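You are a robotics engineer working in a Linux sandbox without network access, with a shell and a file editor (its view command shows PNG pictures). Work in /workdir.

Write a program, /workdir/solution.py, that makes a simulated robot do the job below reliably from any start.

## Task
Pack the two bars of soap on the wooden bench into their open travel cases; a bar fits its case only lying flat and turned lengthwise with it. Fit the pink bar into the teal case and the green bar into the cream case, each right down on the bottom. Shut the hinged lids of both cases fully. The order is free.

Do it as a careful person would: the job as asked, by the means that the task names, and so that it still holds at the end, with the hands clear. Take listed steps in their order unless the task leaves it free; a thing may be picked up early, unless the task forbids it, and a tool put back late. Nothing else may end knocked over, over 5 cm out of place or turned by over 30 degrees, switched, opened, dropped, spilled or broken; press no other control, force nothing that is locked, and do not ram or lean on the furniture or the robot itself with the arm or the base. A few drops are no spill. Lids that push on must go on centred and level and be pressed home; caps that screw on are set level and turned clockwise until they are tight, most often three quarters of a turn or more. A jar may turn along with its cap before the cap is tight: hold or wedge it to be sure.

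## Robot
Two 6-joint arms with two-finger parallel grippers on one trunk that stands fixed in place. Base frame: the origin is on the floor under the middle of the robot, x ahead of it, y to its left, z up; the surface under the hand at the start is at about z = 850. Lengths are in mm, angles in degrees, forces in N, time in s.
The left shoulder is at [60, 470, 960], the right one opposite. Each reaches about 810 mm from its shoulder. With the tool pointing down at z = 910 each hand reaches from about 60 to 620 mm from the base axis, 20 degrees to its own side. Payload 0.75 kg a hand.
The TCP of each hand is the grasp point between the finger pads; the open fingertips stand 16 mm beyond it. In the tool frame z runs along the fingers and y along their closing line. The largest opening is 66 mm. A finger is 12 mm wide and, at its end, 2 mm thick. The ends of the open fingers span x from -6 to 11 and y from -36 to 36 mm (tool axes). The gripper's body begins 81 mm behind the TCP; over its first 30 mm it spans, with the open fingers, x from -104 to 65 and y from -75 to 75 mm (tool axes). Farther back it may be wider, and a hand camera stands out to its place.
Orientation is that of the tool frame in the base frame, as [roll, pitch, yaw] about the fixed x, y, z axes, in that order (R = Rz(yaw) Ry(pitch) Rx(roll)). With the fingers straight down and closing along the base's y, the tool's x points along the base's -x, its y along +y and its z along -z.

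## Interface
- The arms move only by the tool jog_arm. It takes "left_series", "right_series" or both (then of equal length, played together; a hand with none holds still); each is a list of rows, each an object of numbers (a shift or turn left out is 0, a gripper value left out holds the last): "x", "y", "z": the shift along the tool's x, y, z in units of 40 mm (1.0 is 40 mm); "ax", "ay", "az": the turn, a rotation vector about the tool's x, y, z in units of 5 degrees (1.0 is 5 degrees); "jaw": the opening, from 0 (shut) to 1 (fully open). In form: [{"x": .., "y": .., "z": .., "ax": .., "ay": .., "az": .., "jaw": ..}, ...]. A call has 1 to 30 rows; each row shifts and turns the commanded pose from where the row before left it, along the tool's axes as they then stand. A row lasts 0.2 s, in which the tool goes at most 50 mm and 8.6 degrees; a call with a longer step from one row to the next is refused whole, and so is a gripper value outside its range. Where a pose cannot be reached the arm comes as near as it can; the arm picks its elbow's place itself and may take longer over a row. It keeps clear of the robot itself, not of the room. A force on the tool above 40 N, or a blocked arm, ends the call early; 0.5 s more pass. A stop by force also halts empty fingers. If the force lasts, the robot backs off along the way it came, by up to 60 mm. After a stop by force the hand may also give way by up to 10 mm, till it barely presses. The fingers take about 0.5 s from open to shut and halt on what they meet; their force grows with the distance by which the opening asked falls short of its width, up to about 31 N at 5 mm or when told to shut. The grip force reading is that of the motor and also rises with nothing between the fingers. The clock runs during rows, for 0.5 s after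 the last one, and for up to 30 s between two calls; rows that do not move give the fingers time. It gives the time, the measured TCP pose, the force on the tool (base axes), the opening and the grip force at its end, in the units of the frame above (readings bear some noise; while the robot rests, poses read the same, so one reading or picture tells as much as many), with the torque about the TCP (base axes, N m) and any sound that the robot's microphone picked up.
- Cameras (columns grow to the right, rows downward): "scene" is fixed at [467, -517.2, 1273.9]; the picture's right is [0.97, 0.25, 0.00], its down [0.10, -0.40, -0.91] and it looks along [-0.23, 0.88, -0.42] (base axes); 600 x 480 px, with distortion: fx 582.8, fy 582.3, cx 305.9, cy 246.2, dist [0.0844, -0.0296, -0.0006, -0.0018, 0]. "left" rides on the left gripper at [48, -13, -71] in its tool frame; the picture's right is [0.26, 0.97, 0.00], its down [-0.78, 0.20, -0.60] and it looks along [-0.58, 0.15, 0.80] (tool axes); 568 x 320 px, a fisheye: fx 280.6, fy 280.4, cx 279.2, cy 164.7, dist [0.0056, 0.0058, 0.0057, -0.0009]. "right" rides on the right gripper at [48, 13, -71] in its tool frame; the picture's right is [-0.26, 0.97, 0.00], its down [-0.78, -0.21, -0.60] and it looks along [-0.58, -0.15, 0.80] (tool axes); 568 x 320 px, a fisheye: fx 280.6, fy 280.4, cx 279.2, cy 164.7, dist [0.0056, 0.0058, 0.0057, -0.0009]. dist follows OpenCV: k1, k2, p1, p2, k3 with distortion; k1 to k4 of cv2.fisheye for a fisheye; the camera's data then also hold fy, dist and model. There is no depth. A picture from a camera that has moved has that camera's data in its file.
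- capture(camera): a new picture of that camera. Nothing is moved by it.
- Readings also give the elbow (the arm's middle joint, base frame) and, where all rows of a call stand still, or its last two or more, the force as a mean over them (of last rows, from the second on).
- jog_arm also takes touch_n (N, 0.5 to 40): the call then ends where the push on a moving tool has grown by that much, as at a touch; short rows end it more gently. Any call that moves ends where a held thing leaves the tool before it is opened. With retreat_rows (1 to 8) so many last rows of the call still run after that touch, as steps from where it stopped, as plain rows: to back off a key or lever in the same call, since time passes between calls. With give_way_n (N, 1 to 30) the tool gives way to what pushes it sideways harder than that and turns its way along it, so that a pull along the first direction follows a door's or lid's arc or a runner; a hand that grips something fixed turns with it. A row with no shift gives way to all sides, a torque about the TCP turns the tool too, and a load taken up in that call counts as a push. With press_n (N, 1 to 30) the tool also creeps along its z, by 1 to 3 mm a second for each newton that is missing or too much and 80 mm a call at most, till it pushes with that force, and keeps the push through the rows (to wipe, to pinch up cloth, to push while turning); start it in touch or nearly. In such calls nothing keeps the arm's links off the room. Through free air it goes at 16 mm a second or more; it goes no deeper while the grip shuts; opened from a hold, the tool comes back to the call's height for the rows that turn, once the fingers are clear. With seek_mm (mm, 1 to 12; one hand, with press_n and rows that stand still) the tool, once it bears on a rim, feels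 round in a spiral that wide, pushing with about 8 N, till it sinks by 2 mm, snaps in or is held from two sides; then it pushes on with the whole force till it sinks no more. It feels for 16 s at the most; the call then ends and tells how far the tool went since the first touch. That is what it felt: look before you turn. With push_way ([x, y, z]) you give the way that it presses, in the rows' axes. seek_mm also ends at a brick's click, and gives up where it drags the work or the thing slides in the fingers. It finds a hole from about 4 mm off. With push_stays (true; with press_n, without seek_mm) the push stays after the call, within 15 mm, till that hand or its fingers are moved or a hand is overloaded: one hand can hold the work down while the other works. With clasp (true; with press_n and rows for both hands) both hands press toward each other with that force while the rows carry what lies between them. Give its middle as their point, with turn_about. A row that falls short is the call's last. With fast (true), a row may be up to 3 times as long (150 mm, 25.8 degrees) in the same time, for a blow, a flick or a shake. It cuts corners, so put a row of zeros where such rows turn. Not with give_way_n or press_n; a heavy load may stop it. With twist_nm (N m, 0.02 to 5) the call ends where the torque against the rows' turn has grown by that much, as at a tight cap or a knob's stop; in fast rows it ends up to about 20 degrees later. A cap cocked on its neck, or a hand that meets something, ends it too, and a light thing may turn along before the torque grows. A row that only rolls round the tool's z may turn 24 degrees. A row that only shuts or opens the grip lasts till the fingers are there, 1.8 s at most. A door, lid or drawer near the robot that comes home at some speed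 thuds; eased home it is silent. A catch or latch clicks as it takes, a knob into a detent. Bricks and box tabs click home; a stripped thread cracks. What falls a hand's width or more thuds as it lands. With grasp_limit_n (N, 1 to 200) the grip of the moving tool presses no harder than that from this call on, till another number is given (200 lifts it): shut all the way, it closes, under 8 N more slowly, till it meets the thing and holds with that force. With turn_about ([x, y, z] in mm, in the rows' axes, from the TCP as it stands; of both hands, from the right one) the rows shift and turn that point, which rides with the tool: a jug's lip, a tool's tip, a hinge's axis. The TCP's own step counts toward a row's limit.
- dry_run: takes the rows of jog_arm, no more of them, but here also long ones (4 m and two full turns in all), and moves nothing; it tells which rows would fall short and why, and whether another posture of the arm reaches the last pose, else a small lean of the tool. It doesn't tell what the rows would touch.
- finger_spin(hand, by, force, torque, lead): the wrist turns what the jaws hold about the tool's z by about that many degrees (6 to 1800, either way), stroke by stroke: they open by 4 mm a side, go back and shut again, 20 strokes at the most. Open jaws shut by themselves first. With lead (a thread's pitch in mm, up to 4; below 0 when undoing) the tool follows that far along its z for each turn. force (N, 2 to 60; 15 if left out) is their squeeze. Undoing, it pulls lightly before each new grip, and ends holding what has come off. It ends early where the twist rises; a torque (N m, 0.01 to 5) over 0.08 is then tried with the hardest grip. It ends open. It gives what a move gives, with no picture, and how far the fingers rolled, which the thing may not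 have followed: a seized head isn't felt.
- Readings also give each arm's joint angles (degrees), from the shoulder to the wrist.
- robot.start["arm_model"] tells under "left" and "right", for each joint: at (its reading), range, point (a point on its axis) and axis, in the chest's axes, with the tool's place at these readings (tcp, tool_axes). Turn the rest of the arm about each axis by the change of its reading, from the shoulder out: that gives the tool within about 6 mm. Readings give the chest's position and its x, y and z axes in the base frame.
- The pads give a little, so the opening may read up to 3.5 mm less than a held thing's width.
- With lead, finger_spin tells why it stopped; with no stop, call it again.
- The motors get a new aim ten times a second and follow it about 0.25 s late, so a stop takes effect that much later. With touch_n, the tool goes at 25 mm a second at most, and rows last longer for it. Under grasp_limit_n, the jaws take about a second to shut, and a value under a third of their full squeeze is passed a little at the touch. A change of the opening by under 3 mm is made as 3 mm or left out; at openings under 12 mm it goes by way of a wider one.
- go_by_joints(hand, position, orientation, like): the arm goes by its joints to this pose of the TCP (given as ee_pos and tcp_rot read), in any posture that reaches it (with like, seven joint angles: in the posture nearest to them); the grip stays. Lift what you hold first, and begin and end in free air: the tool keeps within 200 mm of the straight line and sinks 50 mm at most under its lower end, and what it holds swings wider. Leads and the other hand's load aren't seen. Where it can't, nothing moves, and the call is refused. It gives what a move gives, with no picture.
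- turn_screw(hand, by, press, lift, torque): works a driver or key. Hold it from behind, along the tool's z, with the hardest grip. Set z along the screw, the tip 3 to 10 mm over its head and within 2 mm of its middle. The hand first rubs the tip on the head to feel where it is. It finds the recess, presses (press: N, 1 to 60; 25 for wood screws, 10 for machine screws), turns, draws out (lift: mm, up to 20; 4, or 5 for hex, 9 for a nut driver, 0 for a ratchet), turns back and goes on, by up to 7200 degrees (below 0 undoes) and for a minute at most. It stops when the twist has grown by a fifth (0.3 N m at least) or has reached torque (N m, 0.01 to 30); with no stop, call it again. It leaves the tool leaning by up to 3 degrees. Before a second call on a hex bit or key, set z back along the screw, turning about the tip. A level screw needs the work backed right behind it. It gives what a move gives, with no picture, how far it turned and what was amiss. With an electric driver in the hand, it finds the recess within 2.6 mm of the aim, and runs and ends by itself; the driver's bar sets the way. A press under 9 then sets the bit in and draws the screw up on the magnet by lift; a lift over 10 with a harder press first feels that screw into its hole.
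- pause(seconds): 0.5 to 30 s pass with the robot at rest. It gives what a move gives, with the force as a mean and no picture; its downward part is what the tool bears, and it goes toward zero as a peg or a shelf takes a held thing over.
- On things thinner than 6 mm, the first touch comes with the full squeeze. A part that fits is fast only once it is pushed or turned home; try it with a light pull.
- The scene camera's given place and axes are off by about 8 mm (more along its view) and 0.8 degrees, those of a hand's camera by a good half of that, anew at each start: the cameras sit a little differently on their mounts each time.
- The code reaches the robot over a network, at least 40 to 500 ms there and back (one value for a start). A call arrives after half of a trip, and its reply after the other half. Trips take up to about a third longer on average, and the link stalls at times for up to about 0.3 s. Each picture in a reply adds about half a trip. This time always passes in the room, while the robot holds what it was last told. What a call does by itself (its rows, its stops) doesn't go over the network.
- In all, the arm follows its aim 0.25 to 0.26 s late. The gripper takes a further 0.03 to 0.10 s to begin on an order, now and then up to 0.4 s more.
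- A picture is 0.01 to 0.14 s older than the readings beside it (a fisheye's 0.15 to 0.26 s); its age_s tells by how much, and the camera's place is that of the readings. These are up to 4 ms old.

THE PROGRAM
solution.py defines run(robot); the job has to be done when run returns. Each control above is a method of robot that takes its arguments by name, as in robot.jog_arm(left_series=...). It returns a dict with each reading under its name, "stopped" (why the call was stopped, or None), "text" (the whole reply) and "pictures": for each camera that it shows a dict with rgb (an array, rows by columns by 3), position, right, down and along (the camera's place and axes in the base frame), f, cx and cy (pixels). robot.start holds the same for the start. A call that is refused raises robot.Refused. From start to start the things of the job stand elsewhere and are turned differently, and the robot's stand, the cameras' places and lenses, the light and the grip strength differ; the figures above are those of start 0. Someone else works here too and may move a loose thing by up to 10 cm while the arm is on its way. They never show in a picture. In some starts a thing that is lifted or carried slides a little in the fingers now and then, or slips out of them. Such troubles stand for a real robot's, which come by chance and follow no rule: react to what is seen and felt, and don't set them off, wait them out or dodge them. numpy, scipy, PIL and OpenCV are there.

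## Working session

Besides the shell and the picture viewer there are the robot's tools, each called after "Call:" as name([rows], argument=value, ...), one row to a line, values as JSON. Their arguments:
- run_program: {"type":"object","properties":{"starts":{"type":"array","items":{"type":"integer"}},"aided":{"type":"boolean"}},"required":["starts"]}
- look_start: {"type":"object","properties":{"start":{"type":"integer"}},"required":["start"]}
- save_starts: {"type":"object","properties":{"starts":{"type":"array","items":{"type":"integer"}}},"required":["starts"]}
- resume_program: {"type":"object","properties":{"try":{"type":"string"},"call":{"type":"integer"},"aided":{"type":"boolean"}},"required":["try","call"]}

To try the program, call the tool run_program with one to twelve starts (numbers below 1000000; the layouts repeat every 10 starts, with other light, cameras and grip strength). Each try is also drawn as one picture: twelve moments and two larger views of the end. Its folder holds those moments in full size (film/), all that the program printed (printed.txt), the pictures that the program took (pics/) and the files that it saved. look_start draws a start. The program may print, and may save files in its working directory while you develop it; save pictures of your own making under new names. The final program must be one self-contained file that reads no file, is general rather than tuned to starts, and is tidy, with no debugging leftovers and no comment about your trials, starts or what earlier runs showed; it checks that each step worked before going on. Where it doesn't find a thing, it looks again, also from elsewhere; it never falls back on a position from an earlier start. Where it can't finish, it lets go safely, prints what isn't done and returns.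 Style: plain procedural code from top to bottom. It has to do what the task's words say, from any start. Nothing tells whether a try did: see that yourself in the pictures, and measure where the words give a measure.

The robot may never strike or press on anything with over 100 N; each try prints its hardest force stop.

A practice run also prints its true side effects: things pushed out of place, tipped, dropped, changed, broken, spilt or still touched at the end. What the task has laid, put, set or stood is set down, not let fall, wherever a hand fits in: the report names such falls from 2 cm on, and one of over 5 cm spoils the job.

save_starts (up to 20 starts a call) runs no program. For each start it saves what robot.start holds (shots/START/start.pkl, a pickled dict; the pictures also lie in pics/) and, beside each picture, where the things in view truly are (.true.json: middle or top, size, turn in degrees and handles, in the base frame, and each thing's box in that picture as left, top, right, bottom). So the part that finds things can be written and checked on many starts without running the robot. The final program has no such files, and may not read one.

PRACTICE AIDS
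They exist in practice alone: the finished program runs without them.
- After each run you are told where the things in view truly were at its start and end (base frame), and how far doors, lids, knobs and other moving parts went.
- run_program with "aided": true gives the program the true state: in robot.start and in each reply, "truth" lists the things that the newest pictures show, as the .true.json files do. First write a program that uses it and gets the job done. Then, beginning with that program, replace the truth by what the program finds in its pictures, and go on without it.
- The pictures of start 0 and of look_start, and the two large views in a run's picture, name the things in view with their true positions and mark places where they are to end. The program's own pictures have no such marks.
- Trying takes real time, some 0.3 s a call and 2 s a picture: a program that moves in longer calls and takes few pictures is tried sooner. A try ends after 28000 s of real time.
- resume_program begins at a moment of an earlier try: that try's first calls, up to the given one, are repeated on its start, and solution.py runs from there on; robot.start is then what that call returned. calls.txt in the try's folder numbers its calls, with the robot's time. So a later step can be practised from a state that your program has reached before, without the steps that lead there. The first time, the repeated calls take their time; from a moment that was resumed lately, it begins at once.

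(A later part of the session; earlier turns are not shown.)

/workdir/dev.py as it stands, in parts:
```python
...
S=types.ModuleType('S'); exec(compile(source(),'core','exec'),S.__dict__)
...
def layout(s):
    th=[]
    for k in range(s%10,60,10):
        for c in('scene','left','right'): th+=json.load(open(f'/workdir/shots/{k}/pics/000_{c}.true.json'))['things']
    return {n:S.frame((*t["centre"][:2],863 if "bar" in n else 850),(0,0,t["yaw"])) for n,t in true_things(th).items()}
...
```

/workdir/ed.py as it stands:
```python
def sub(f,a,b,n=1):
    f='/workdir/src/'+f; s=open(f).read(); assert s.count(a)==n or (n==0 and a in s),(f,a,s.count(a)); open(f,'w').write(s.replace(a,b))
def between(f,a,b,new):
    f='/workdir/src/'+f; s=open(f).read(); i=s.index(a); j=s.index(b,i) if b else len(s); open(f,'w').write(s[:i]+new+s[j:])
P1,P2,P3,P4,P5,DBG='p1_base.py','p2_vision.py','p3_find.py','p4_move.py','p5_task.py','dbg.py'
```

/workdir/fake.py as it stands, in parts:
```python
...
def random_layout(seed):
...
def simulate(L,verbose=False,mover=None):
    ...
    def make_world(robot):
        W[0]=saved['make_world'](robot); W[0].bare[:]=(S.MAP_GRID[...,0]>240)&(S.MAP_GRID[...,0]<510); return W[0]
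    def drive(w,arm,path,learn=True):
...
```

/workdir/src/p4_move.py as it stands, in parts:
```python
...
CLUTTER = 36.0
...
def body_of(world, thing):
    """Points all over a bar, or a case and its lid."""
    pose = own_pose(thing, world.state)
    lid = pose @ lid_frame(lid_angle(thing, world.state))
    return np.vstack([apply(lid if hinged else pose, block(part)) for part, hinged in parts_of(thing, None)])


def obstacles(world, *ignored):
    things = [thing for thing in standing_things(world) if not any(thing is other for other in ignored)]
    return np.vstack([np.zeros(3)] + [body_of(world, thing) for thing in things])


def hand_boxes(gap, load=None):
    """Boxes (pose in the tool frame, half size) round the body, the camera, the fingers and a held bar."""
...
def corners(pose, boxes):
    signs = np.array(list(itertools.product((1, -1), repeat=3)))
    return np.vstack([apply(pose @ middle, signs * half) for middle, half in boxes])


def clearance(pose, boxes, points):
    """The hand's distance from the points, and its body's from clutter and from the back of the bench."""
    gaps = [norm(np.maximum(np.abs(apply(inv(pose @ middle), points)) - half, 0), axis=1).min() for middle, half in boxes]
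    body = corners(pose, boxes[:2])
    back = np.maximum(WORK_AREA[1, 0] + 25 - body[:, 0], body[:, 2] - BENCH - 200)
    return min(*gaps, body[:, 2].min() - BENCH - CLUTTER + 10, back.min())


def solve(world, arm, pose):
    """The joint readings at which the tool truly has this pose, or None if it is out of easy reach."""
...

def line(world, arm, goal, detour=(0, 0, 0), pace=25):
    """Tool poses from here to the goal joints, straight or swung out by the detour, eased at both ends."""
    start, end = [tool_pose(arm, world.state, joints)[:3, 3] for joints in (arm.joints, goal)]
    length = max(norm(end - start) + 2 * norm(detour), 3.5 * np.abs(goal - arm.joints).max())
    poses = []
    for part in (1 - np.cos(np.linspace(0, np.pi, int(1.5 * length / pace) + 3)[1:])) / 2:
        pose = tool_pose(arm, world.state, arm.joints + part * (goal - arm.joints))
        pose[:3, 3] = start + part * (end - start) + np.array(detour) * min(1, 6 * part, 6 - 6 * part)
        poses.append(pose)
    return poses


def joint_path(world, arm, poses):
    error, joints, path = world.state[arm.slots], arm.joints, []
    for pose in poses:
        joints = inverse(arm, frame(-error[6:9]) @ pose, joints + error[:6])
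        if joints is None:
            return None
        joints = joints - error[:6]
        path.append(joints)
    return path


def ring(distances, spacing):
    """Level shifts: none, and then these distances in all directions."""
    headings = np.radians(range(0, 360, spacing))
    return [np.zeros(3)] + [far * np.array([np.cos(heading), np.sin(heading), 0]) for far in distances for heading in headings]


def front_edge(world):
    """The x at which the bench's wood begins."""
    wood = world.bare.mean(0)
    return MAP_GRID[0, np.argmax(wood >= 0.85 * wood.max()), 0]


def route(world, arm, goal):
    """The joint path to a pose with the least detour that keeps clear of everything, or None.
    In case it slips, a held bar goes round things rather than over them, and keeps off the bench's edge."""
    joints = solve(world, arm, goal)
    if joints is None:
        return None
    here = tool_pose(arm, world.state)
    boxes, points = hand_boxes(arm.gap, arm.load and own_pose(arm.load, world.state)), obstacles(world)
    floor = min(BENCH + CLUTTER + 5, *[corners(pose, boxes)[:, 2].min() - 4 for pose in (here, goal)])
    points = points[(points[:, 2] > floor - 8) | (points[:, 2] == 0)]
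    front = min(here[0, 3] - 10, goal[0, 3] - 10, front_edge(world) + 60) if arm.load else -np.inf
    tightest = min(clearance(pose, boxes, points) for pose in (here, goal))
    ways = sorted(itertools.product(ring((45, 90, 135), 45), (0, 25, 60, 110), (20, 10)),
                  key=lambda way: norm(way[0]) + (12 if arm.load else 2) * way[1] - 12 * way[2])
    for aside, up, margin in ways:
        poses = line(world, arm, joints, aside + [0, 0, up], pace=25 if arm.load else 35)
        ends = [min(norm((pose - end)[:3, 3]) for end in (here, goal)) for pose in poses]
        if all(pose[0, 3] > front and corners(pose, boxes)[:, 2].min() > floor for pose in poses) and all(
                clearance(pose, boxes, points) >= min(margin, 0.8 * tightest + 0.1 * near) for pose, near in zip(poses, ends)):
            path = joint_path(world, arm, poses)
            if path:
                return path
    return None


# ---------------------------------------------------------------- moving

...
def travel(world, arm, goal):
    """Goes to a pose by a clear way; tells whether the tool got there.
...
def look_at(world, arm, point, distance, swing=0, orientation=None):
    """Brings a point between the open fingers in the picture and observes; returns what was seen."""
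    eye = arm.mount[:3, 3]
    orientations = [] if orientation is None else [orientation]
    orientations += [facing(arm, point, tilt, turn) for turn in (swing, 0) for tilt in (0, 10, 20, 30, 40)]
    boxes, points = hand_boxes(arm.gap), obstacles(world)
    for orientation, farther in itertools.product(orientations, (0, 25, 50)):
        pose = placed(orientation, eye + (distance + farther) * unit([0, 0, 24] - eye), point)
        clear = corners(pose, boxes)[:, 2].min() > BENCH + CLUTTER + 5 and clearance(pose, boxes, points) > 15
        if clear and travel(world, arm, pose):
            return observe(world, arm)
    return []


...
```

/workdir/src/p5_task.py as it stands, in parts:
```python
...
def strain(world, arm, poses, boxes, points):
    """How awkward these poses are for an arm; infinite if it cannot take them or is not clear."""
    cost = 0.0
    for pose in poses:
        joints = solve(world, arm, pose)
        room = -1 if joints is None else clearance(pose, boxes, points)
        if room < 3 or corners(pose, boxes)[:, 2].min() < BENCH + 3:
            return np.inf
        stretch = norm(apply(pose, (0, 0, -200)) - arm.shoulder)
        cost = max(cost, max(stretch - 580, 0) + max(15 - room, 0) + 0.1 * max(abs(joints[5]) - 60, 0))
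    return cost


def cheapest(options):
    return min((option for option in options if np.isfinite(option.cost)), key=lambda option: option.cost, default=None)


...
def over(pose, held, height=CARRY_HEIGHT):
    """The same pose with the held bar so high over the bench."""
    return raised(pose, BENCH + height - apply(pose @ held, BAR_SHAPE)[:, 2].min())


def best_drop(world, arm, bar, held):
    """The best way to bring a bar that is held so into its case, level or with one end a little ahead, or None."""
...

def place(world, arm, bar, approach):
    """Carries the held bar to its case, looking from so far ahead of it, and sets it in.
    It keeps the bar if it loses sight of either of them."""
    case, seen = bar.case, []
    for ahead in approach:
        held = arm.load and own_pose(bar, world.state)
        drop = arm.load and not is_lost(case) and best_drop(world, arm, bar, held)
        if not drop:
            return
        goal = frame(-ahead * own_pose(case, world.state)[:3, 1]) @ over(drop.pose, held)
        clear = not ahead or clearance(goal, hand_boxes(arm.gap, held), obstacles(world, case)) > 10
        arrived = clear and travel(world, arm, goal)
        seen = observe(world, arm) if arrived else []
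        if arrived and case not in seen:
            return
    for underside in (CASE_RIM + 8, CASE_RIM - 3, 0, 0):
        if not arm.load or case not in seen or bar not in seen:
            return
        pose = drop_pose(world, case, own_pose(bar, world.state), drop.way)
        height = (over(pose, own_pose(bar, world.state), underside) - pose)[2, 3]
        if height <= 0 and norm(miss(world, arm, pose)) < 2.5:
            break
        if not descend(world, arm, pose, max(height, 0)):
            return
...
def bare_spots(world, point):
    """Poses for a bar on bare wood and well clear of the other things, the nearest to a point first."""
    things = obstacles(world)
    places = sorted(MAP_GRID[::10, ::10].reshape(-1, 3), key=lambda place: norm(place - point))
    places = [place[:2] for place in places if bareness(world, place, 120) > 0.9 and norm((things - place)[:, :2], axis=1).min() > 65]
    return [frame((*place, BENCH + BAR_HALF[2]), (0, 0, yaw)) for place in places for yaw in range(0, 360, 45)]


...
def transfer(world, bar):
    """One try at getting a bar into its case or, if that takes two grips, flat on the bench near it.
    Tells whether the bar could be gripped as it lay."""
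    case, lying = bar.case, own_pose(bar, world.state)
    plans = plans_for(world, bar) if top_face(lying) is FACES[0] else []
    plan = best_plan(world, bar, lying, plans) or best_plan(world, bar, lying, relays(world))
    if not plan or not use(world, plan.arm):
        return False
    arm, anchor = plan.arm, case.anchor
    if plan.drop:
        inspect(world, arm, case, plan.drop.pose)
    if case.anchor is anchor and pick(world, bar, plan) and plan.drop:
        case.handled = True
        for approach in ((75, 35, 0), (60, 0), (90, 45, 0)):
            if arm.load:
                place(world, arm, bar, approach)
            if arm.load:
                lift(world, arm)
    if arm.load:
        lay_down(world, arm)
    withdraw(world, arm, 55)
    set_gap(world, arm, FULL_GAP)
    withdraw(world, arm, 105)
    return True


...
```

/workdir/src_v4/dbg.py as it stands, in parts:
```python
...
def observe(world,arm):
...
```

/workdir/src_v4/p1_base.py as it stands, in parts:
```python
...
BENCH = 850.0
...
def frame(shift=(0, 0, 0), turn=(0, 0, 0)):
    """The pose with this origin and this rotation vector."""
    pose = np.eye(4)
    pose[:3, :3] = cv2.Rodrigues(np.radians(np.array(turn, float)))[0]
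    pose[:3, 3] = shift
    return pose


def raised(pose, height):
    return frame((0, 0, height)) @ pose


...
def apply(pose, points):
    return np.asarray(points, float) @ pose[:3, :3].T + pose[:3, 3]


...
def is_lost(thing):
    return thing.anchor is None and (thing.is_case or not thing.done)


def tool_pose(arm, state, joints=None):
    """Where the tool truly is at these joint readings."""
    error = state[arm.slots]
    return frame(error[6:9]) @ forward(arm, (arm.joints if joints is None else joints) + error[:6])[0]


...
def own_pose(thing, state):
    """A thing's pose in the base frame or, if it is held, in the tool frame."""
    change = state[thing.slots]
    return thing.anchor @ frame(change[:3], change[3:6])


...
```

View /workdir/pics/m.png

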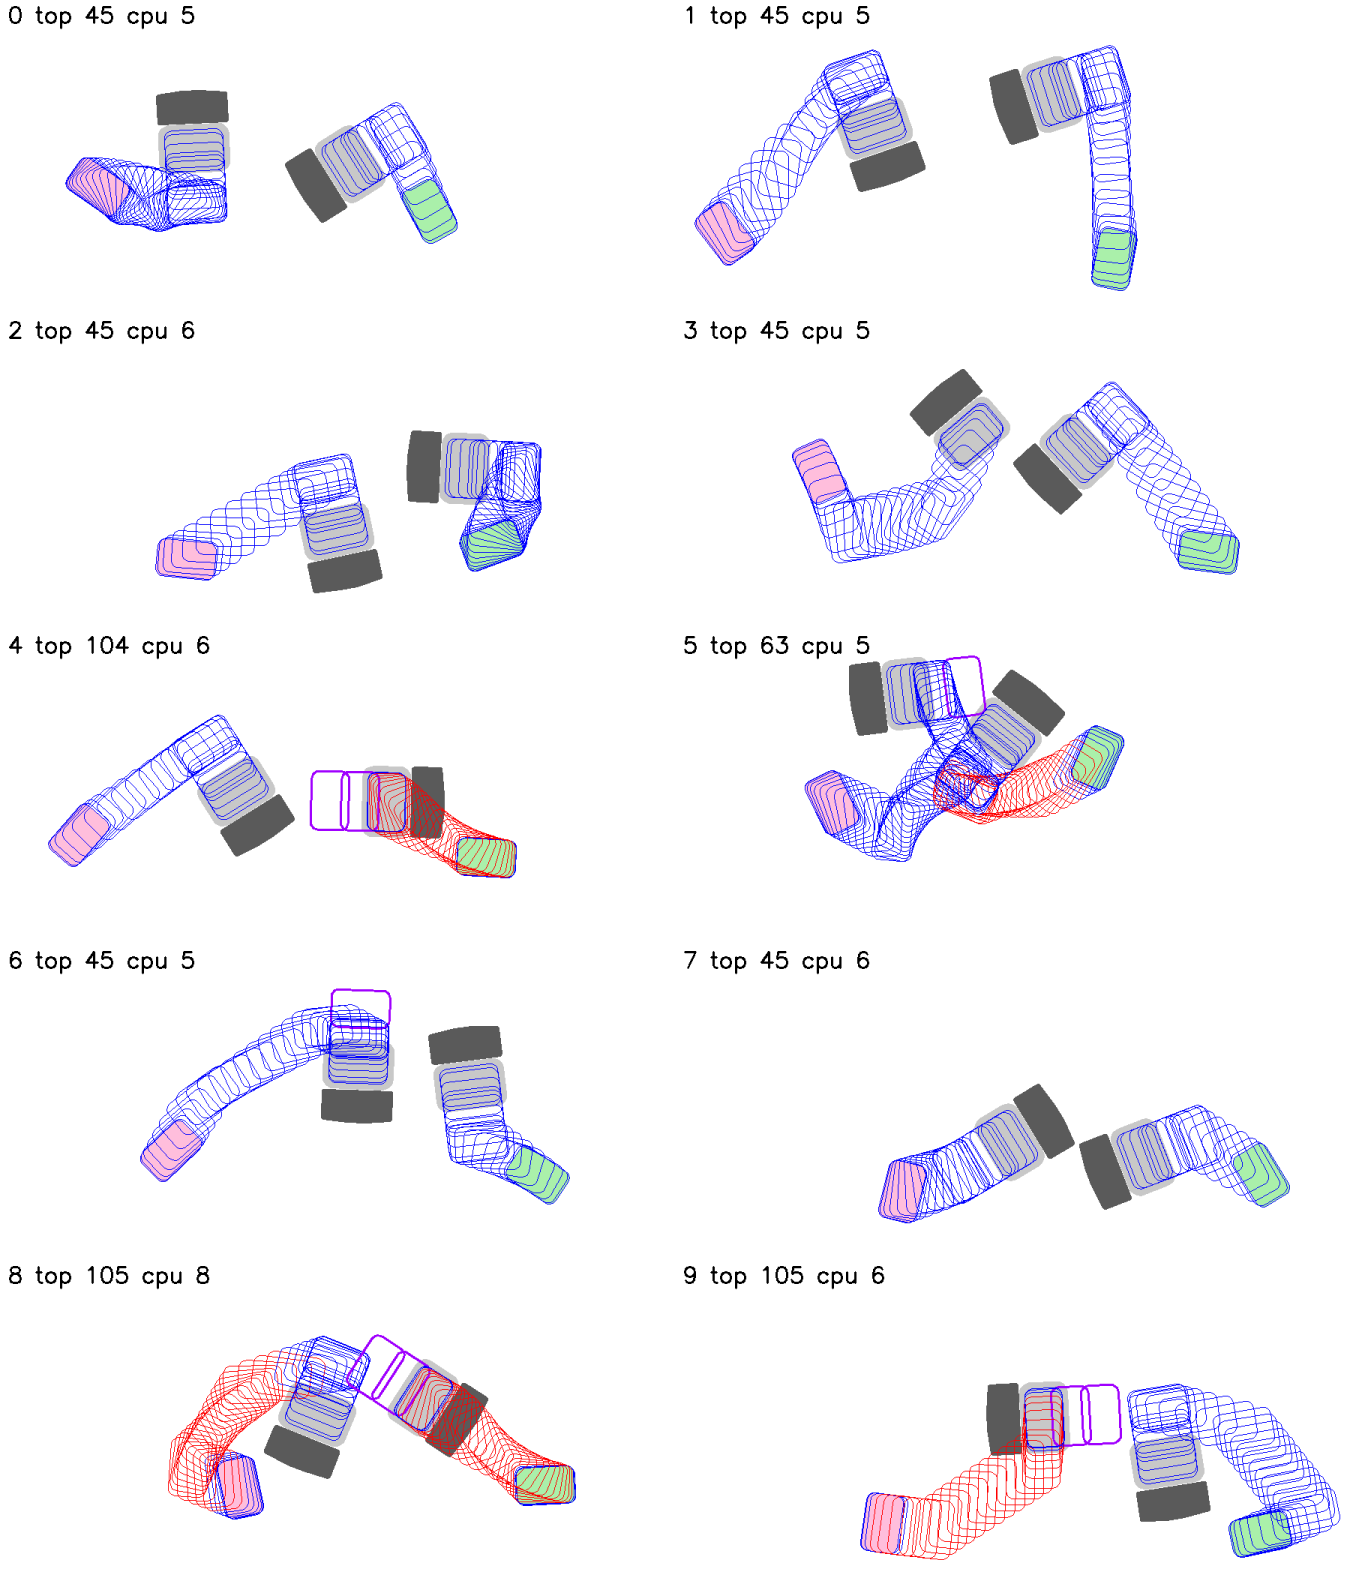

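```bash
cd /workdir && cat > fk3.py <<'EOF'
from fake import *
def why(seed):
    L=layout(seed) if seed<10 else random_layout(seed); route0=S.route; txt=[]
    def route(w,arm,goal):
        r=route0(w,arm,goal)
        if arm.load and r:
            h=S.own_pose(arm.load,w.state); top=max(S.apply(S.tool_pose(arm,w.state,q)@h,S.BAR_SHAPE)[:,2].min()-850 for q in r)
            if top>52:
                here=S.tool_pose(arm,w.state); joints=S.solve(w,arm,goal); boxes=S.hand_boxes(arm.gap,h); pts=S.obstacles(w); pts=pts[pts[:,2]>883]
                txt.append('seed %d %s %s top %.0f here %s goal %s pitch %.0f ends %s joints %s -> %s'%(seed,arm.hand,arm.load.name,top,here[:3,3],goal[:3,3],np.degrees(np.arccos(-goal[2,2])),[round(S.clearance(p,boxes,pts)) for p in(here,goal)],arm.joints,joints))
                R=[]
                for a in S.ring((45,90,135),45):
                    P=S.line(w,arm,joints,a)
                    g=np.array([[norm(np.maximum(np.abs(S.apply(inv(p@m),pts))-hf,0),axis=1).min() for m,hf in boxes] for p in P])
                    i,j=np.unravel_index(g.argmin(),g.shape)
                    R.append((min(S.clearance(p,boxes,pts) for p in P),'  %s clr %.0f gap %.0f box %d at %d/%d floor %.0f front %.0f ik %s'%(a[:2].round(),min(S.clearance(p,boxes,pts) for p in P),g.min(),j,i,len(P),min(S.corners(p,boxes)[:,2].min() for p in P)-850,min(p[0,3] for p in P),S.joint_path(w,arm,P) is not None)))
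                txt.extend(x[1] for x in sorted(R,reverse=True)[:4])
        return r
    S.route=route
    try: simulate(L)
    finally: S.route=route0
    return '\n'.join(txt)
if __name__=='__main__':
    from multiprocessing import Pool
    for t in Pool(2).map(why,list(map(int,sys.argv[1:]))): print(t)
EOF
python3 fk3.py 4 5 8 9
```

```text
seed 4 right green bar top 104 here [ 316.02 -128.46  923.94] goal [391.54   4.99 923.94] pitch 10 ends [23, 14] joints [ 50.42  12.53 100.85   6.92  58.78 -39.81] -> [58.05 47.25 42.58 -8.56 85.07 59.35]
  [-95.  95.] clr 14 gap 14 box 16 at 26/27 floor 43 front 236 ik True
  [-64.  64.] clr 13 gap 13 box 16 at 2/22 floor 43 front 265 ik True
  [-135.    0.] clr 7 gap 7 box 16 at 21/27 floor 43 front 196 ik True
  [-90.   0.] clr 5 gap 5 box 16 at 16/22 floor 43 front 239 ik True
seed 5 left green bar top 63 here [445.1  -41.91 924.76] goal [426.06 133.33 924.76] pitch 30 ends [37, 38] joints [ 58.21  46.12  49.06 -19.21  61.01  40.98] -> [  31.14   32.74   73.18   30.14   80.1  -104.8 ]
  [-95. -95.] clr 38 gap 38 box 16 at 31/32 floor 31 front 334 ik False
  [-135.    0.] clr 38 gap 38 box 16 at 31/32 floor 31 front 295 ik True
  [-64. -64.] clr 38 gap 38 box 5 at 0/32 floor 31 front 366 ik True
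  [-90.   0.] clr 38 gap 38 box 5 at 0/32 floor 31 front 340 ik True
seed 8 left pink bar top 64 here [312.18 198.2  924.77] goal [485.    72.51 924.77] pitch 25 ends [16, 57] joints [ 59.62   3.09 116.98 -29.14  55.29  87.44] -> [ 34.97  46.14  47.51  24.58  81.25 -79.78]
  [  0. 135.] clr 17 gap 17 box 16 at 0/37 floor 31 front 312 ik True
  [ 0. 90.] clr 17 gap 17 box 16 at 0/37 floor 31 front 312 ik True
  [95. 95.] clr 12 gap 12 box 12 at 4/37 floor 31 front 314 ik True
  [64. 64.] clr 8 gap 8 box 12 at 5/37 floor 31 front 313 ik True
seed 8 right green bar top 105 here [ 318.81 -204.51  922.7 ] goal [438.93 -45.9  922.7 ] pitch 0 ends [63, 14] joints [ 45.79   7.64 107.35  -0.04  65.03 -47.24] -> [48.24 50.44 36.23  0.05 93.34 81.18]
  [-95.  95.] clr 12 gap 12 box 16 at 25/30 floor 45 front 244 ik True
  [95. 95.] clr 0 gap 0 box 16 at 5/30 floor 45 front 321 ik False
  [90.  0.] clr 0 gap 0 box 16 at 9/28 floor 45 front 321 ik False
  [64. 64.] clr 0 gap 0 box 12 at 6/28 floor 45 front 320 ik False
seed 9 left pink bar top 105 here [271.   243.73 923.39] goal [412.02  27.11 923.39] pitch 5 ends [93, 14] joints [ 49.12  -5.32 123.5   -3.83  58.13  42.99] -> [52.98 45.51 45.51 -4.11 86.22 56.11]
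  [-95. -95.] clr 14 gap 14 box 16 at 32/33 floor 45 front 200 ik True
  [-64. -64.] clr 14 gap 14 box 16 at 27/28 floor 45 front 234 ik True
  [  -0. -135.] clr 9 gap 9 box 16 at 12/33 floor 45 front 271 ik False
  [95. 95.] clr 0 gap 0 box 9 at 25/33 floor 45 front 273 ik True
```

```bash
cd /workdir && cat > e6.py <<'EOF'
from ed import *
between(P4,'def line(','def joint_path(','''def line(world, arm, goal, detour=np.zeros((2, 3)), pace=25):
    """Tool poses from here to the goal joints, eased at both ends.
    The detour is how far the way is swung out just after its start, and just before its end."""
    start, end = [tool_pose(arm, world.state, joints)[:3, 3] for joints in (arm.joints, goal)]
    length = max(norm(end - start) + 2 * norm(detour[1]), 3.5 * np.abs(goal - arm.joints).max())
    poses = []
    for part in (1 - np.cos(np.linspace(0, np.pi, int(1.5 * length / pace) + 3)[1:])) / 2:
        pose = tool_pose(arm, world.state, arm.joints + part * (goal - arm.joints))
        swing = [np.interp(6 * part, [0, 1, 5, 6], [0, *shifts, 0]) for shifts in np.transpose(detour)]
        pose[:3, 3] = start + part * (end - start) + swing
        poses.append(pose)
    return poses


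''')
between(P4,'    floor = min(BENCH + CLUTTER','# ---------------------------------------------------------------- moving','''    floor = min(BENCH + CLUTTER + 5, lowest(here, boxes), lowest(goal, boxes))
    points = points[points[:, 2] > floor - 8]
    front = min(here[0, 3] - 10, goal[0, 3] - 10, front_edge(world) + 45) if arm.load else -np.inf
    tightest = min(clearance(pose, boxes, points) for pose in (here, goal))
    detours = [(early * aside, aside) for aside in ring((40, 70, 100, 135), 30) for early in (0, 1)]
    detours += [(aside + (0, 0, up),) * 2 for aside in ring((50, 100), 90) for up in (25, 60, 110)]
    weights = np.array([1, 1, 12 if arm.load else 2])
    for detour, margin in sorted(itertools.product(detours, (20, 10)), key=lambda way: norm(weights * way[0]) - 15 * way[1]):
        poses = []
        for pose in line(world, arm, joints, detour, pace=25 if arm.load else 35):
            poses.append(raised(pose, max(floor - lowest(pose, boxes), 0)))
            near = min(norm((pose - end)[:3, 3]) for end in (here, goal))
            if pose[0, 3] < front or clearance(poses[-1], boxes, points) < min(margin, 0.8 * tightest + 0.1 * near):
                break
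        else:
            path = joint_path(world, arm, poses)
            if path:
                return path
    return None


''')
sub(P4,'''    return np.vstack([np.zeros(3)] + [body_of(world, thing) for thing in things])
''','''    return np.vstack([np.zeros((0, 3))] + [body_of(world, thing) for thing in things])
''')
sub(P4,'''def clearance(pose, boxes, points):
    """The hand's distance from the points, and its body's from clutter and from the back of the bench."""
    gaps = [norm(np.maximum(np.abs(apply(inv(pose @ middle), points)) - half, 0), axis=1).min() for middle, half in boxes]
''','''def lowest(pose, boxes):
    return corners(pose, boxes)[:, 2].min()


def clearance(pose, boxes, points):
    """The hand's distance from the points, and its body's from clutter and from the back of the bench."""
    outside = [np.maximum(np.abs(apply(inv(pose @ middle), points)) - half, 0) for middle, half in boxes]
    gap = norm(outside, axis=-1).min(initial=np.inf)
''')
sub(P4,"return min(*gaps, body","return min(gap, body")
sub(P4,"corners(pose, boxes)[:, 2].min() > BENCH + CLUTTER + 5 and","lowest(pose, boxes) > BENCH + CLUTTER + 5 and")
sub(P5,"corners(pose, boxes)[:, 2].min() < BENCH + 3","lowest(pose, boxes) < BENCH + 3")
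sub(P5,"norm((things - place)[:, :2], axis=1).min() > 65]","np.all(norm((things - place)[:, :2], axis=1) > 65)]")
EOF
python3 e6.py && sed -i 's/S.line(w,arm,joints,a)/S.line(w,arm,joints,(a*e,a))/; s/for a in S.ring((45,90,135),45):/for a,e in itertools.product(S.ring((40,70,100,135),30),(0,1)):/' fk3.py && sed -i 's/(S.MAP_GRID\[...,0\]>240)/(S.MAP_GRID[...,0]>228)/' fake.py && time python3 fk2.py 0 1 2 3 4 5 6 7 8 9
```

```text
real	0m38.647s
user	1m0.164s
sys	0m0.331s
```

View /workdir/pics/m.png

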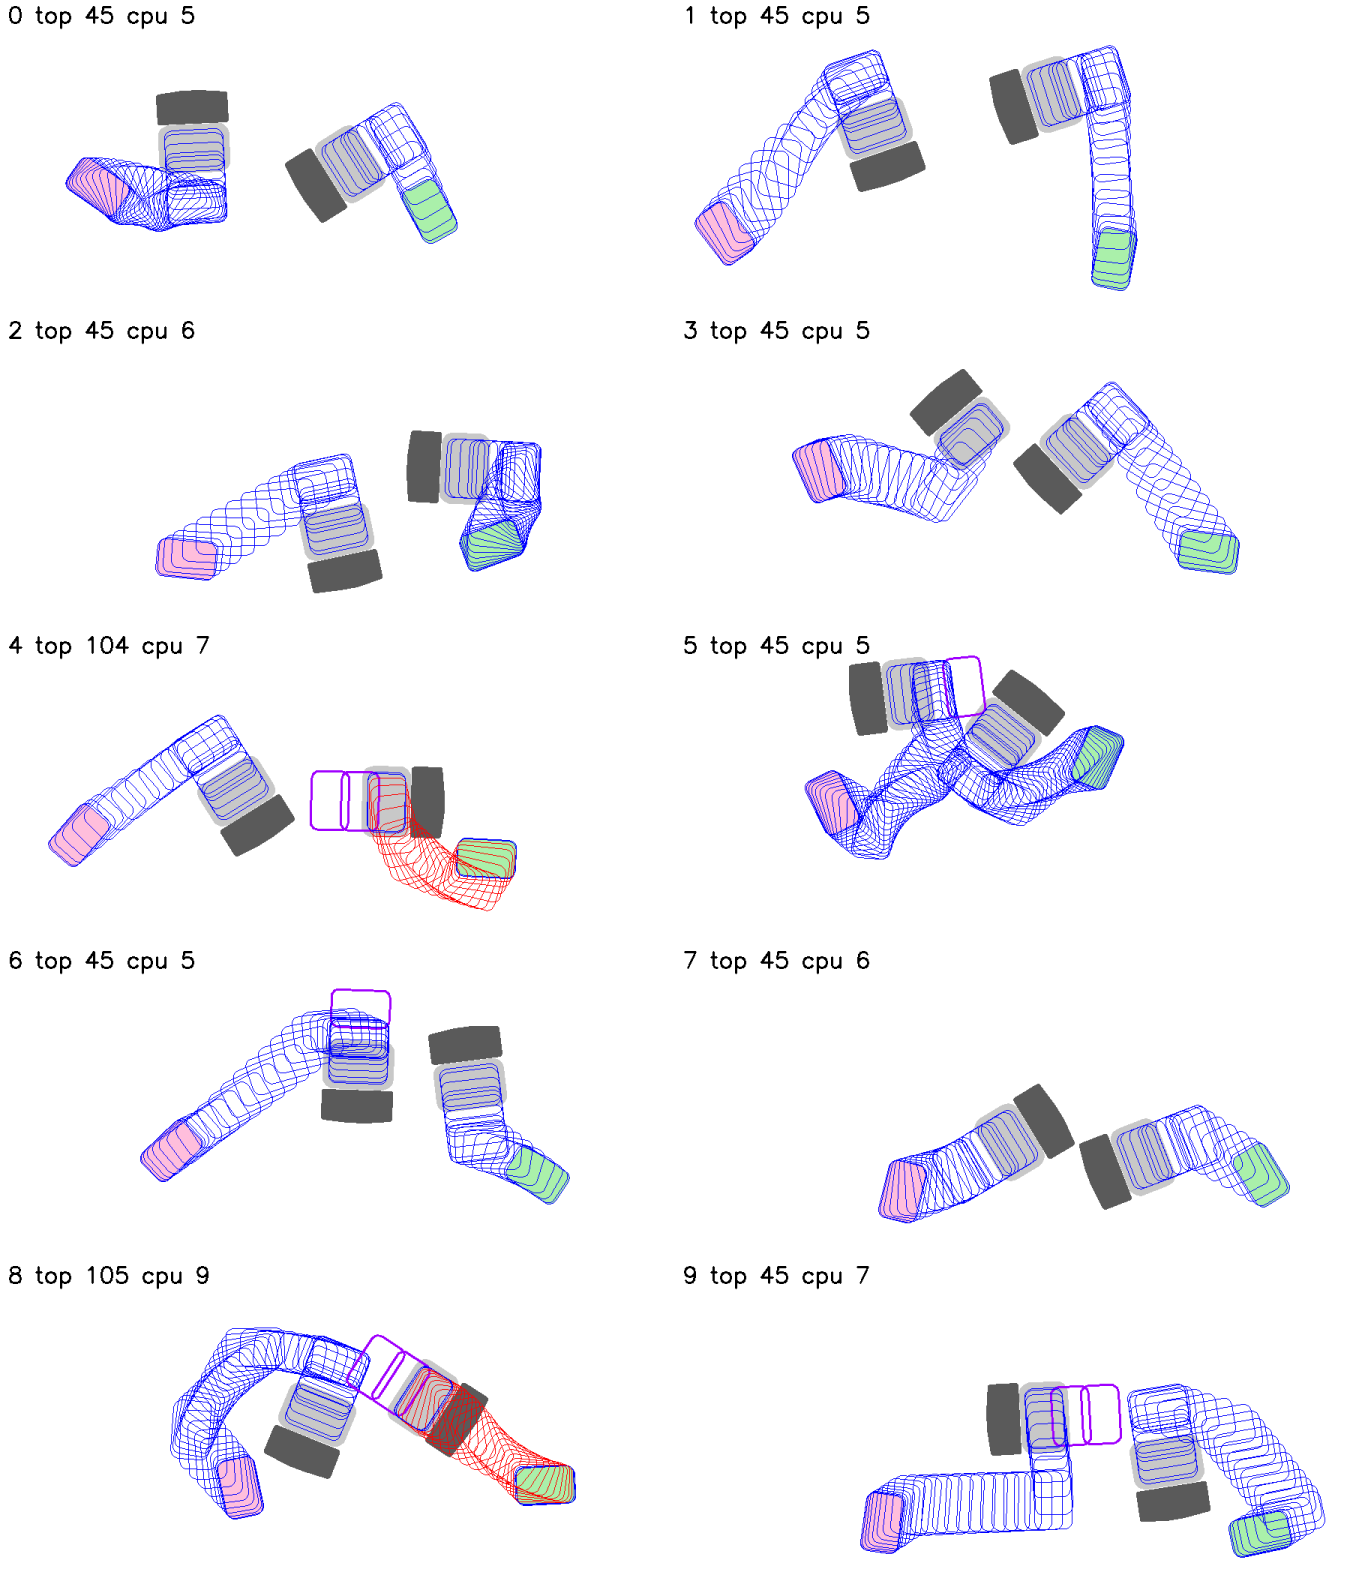

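```bash
cd /workdir && python3 fk3.py 4 8; time python3 fake.py 10 60
```

```text
seed 4 right green bar top 104 here [ 316.02 -128.46  923.94] goal [391.54   4.99 923.94] pitch 10 ends [23, 14] joints [ 50.42  12.53 100.85   6.92  58.78 -39.81] -> [58.05 47.25 42.58 -8.56 85.07 59.35]
  [-87.  50.] clr 14 gap 14 box 16 at 22/23 floor 43 front 245 ik True
  [-61.  35.] clr 14 gap 14 box 16 at 21/22 floor 43 front 268 ik True
  [-117.   67.] clr 14 gap 14 box 16 at 26/27 floor 43 front 214 ik True
  [-67. 117.] clr 9 gap 9 box 12 at 3/27 floor 43 front 264 ik False
seed 8 right green bar top 105 here [ 318.81 -204.51  922.7 ] goal [438.93 -45.9  922.7 ] pitch 0 ends [63, 14] joints [ 45.79   7.64 107.35  -0.04  65.03 -47.24] -> [48.24 50.44 36.23  0.05 93.34 81.18]
  [-67. 117.] clr 6 gap 6 box 16 at 21/30 floor 45 front 272 ik False
  [-50.  87.] clr 4 gap 4 box 13 at 11/28 floor 45 front 291 ik True
  [-117.   67.] clr 0 gap 0 box 16 at 23/30 floor 45 front 303 ik True
  [-117.   67.] clr 0 gap 0 box 16 at 23/30 floor 45 front 223 ik True
11 ok top 45 front 334 cpu 5 trans*1 nosolve*1 shut*2 trans*1 shut*2 g334,-30,122 p409,314,-12 c454,-43,-134 t434,113,86
13 ok top 45 front 319 cpu 7 trans*1 shut*2 trans*1 nosolve*1 shut*2 g319,-208,18 p338,250,154 c337,-45,160 t424,129,134
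16 ok top 45 front 325 cpu 7 trans*1 nosolve*2 shut*2 trans*1 nosolve*1 shut*2 g324,-238,-154 p374,332,176 c450,-108,84 t492,121,8
18 ok top 153 front 323 cpu 10 trans*1 shut*2 trans*1 nosolve*2 shut*2 g393,-294,103 p379,291,-177 c447,-38,151 t377,110,-132
19 ok top 45 front 295 cpu 6 trans*1 nosolve*1 shut*2 trans*1 shut*2 g295,-83,-157 p347,316,117 c431,-102,-128 t431,75,79
22 ok top 105 front 339 cpu 8  g338,-129,-100 p409,237,-112 c444,-47,-68 t427,85,33
24 ok top 45 front 290 cpu 26 trans*1 lay_d*1 trans*1 shut*6 trans*1 shut*4 g339,-206,81 p391,342,-112 c493,-101,-102 t533,61,-127
26 ok top 45 front 287 cpu 12 trans*1 shut*2 trans*1 lay_d*1 trans*1 shut*2 g354,-198,82 p404,378,155 c457,61,162 t443,206,-122
33 ok top 45 front 270 cpu 7 trans*1 shut*2 trans*1 nosolve*2 shut*2 g270,-150,76 p348,424,74 c433,-9,123 t361,196,95
35 ok top 45 front 280 cpu 7 trans*1 shut*2 trans*1 nosolve*1 shut*2 g280,-241,-32 p283,322,-59 c440,-90,127 t454,85,-86
37 ok top 45 front 318 cpu 5 trans*1 shut*2 trans*1 nosolve*1 shut*2 g364,-161,-36 p318,398,177 c369,-1,96 t430,210,-178
38 ok top 45 front 330 cpu 5 trans*1 nosolve*2 shut*2 trans*1 shut*2 g330,-199,-41 p412,254,-65 c426,-116,-16 t429,61,71
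40 ok top 45 front 288 cpu 6 trans*1 nosolve*1 shut*2 trans*1 shut*2 g363,-111,83 p288,295,-139 c489,-69,-140 t407,106,49
43 ok top 45 front 348 cpu 10 trans*1 shut*2 trans*1 lay_d*1 trans*1 shut*2 g380,-199,33 p371,449,159 c527,41,179 t477,261,-167
45 ok top 45 front 306 cpu 6 trans*1 nosolve*2 shut*2 trans*1 nosolve*1 shut*2 g348,-228,165 p346,363,-45 c434,24,-167 t508,143,-1
48 ok top 46 front 281 cpu 6 trans*1 shut*2 trans*1 nosolve*1 shut*2 g311,-147,-104 p333,337,-142 c440,2,-149 t393,183,-8
54 ok top 105 front 317 cpu 7  g372,-122,-140 p391,448,-171 c389,66,-75 t455,242,43
57 ok top 45 front 320 cpu 5 trans*1 nosolve*1 shut*2 trans*1 shut*2 g320,-219,-71 p374,204,52 c454,-78,39 t446,84,94
59 ok top 45 front 350 cpu 9 trans*1 lay_d*1 trans*1 nosolve*1 shut*2 trans*1 shut*2 g429,-226,156 p380,239,-26 c432,-108,74 t546,76,-140
ok 50 plain 33 high 3 of 50
real	2m47.814s
user	5m21.770s
sys	0m3.198s
```

```bash
cd /workdir && python3 - <<'EOF'
from ed import *
sub(P4,"ring((40, 70, 100, 135), 30) for early in (0, 1)]","ring((40, 70, 100, 135), 20) for early in (0, 0.5, 1)]")
sub(P4,"front_edge(world) + 45","front_edge(world) + 38")
EOF
sed -i 's/S.ring((40,70,100,135),30),(0,1)/S.ring((40,70,100,135),20),(0,.5,1)/' fk3.py; python3 fk3.py 4 8 18 22 54; python3 fk2.py 4 8 18 22 54 24
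```

```text
seed 8 right green bar top 105 here [ 318.81 -204.51  922.7 ] goal [438.93 -45.9  922.7 ] pitch 0 ends [63, 14] joints [ 45.79   7.64 107.35  -0.04  65.03 -47.24] -> [48.24 50.44 36.23  0.05 93.34 81.18]
  [-103.   87.] clr 9 gap 9 box 16 at 24/30 floor 45 front 287 ik True
  [-103.   87.] clr 9 gap 9 box 16 at 24/30 floor 45 front 236 ik True
  [-77.  64.] clr 7 gap 7 box 16 at 22/28 floor 45 front 265 ik True
  [-67. 117.] clr 6 gap 6 box 16 at 21/30 floor 45 front 272 ik False
seed 18 right green bar top 153 here [ 393.66 -294.39  923.94] goal [448.01 -39.11 923.94] pitch 10 ends [90, 14] joints [ 22.61   7.62 107.75  10.99  63.43 -85.62] -> [51.39 52.25 33.11 -9.81 92.81 79.12]
  [-103.   87.] clr 10 gap 10 box 16 at 29/36 floor 39 front 300 ik True
  [100.   0.] clr 7 gap 8 box 16 at 21/36 floor 39 front 394 ik False
  [94. 34.] clr 3 gap 7 box 16 at 19/36 floor 39 front 395 ik False
  [94. 34.] clr 0 gap 0 box 5 at 17/36 floor 39 front 394 ik False

seed 54 left pink bar top 105 here [394.61 448.83 922.7 ] goal [509.26 189.86 922.7 ] pitch 0 ends [72, 13] joints [  3.59   1.55 115.35   0.02  63.15  12.52] -> [31.93 37.98 59.15  0.05 82.87 75.  ]
  [17. 98.] clr 8 gap 8 box 16 at 22/30 floor 45 front 395 ik True
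  [17. 98.] clr 8 gap 8 box 16 at 22/30 floor 45 front 395 ik True
  [ 23. 133.] clr 7 gap 7 box 16 at 26/35 floor 45 front 395 ik True
  [ 23. 133.] clr 7 gap 7 box 16 at 26/35 floor 45 front 395 ik True
```

View /workdir/pics/m.png

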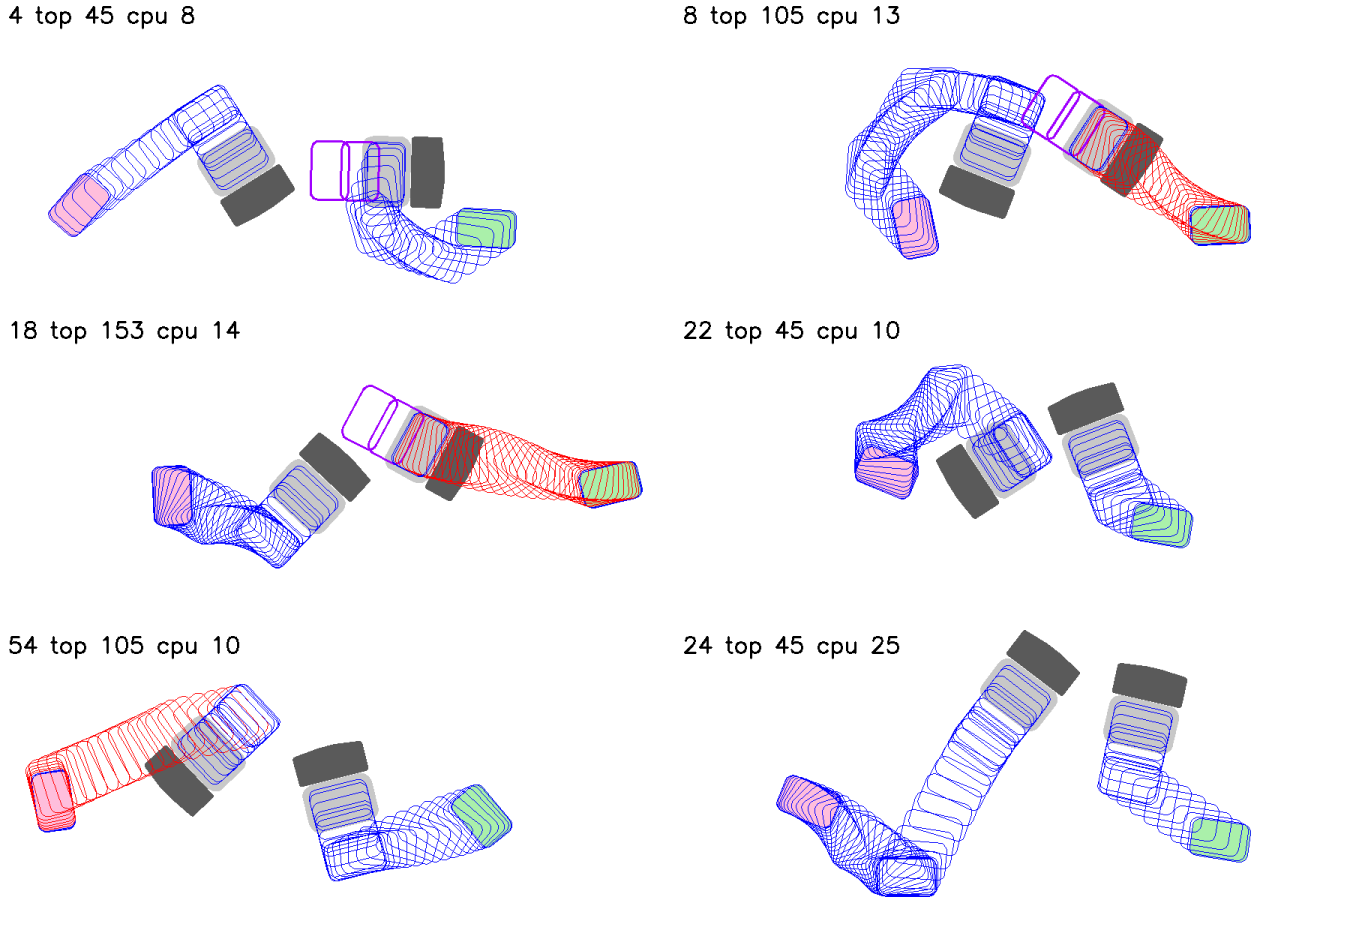

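```bash
cd /workdir && cat > e7.py <<'EOF'
from ed import *
between(P5,'def place(','    for underside in','''def lookout(world, arm, bar, far):
    """The shift from over a bar's case to where the held bar can wait about so far off with the case in view:
    ahead of the case or, if the arm does not get there, more toward the end on the camera's side."""
    held, case = own_pose(bar, world.state), own_pose(bar.case, world.state)
    drop, options = best_drop(world, arm, bar, held), []
    for along, ahead in ((0, 1), (0.7, 0.7), (1.35, 0.15)) * bool(drop):
        shift = far * case[:3, :2] @ [along * np.sign(case[:3, 0] @ drop.pose[:3, 0]), -ahead]
        cost = strain(world, arm, [frame(shift) @ over(drop.pose, held)], hand_boxes(arm.gap, held), obstacles(world))
        options.append(SimpleNamespace(cost=cost + 12 * along, shift=shift))
    best = cheapest(options)
    return best.shift if best else np.zeros(3)


def place(world, arm, bar, far):
    """Carries the held bar to its case, looking from so far off, and sets it in.
    It keeps the bar if it loses sight of either of them."""
    case, seen, shift = bar.case, [], lookout(world, arm, bar, far)
    for part in (1, 0.45, 0):
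        held = arm.load and own_pose(bar, world.state)
        drop = arm.load and not is_lost(case) and best_drop(world, arm, bar, held)
        if not drop:
            return
        arrived = travel(world, arm, frame(part * shift) @ over(drop.pose, held))
        seen = observe(world, arm) if arrived else []
        if arrived and case not in seen:
            return
''')
sub(P5,'''        for approach in ((75, 35, 0), (60, 0), (90, 45, 0)):
            if arm.load:
                place(world, arm, bar, approach)
''','''        for far in (75, 55, 95):
            if arm.load and not is_lost(case):
                place(world, arm, bar, far)
''')
EOF
python3 e7.py; time python3 fk2.py 0 1 2 3 4 5 6 7 8 9 18 54
```

```text
real	0m44.958s
user	1m22.330s
sys	0m0.371s
```

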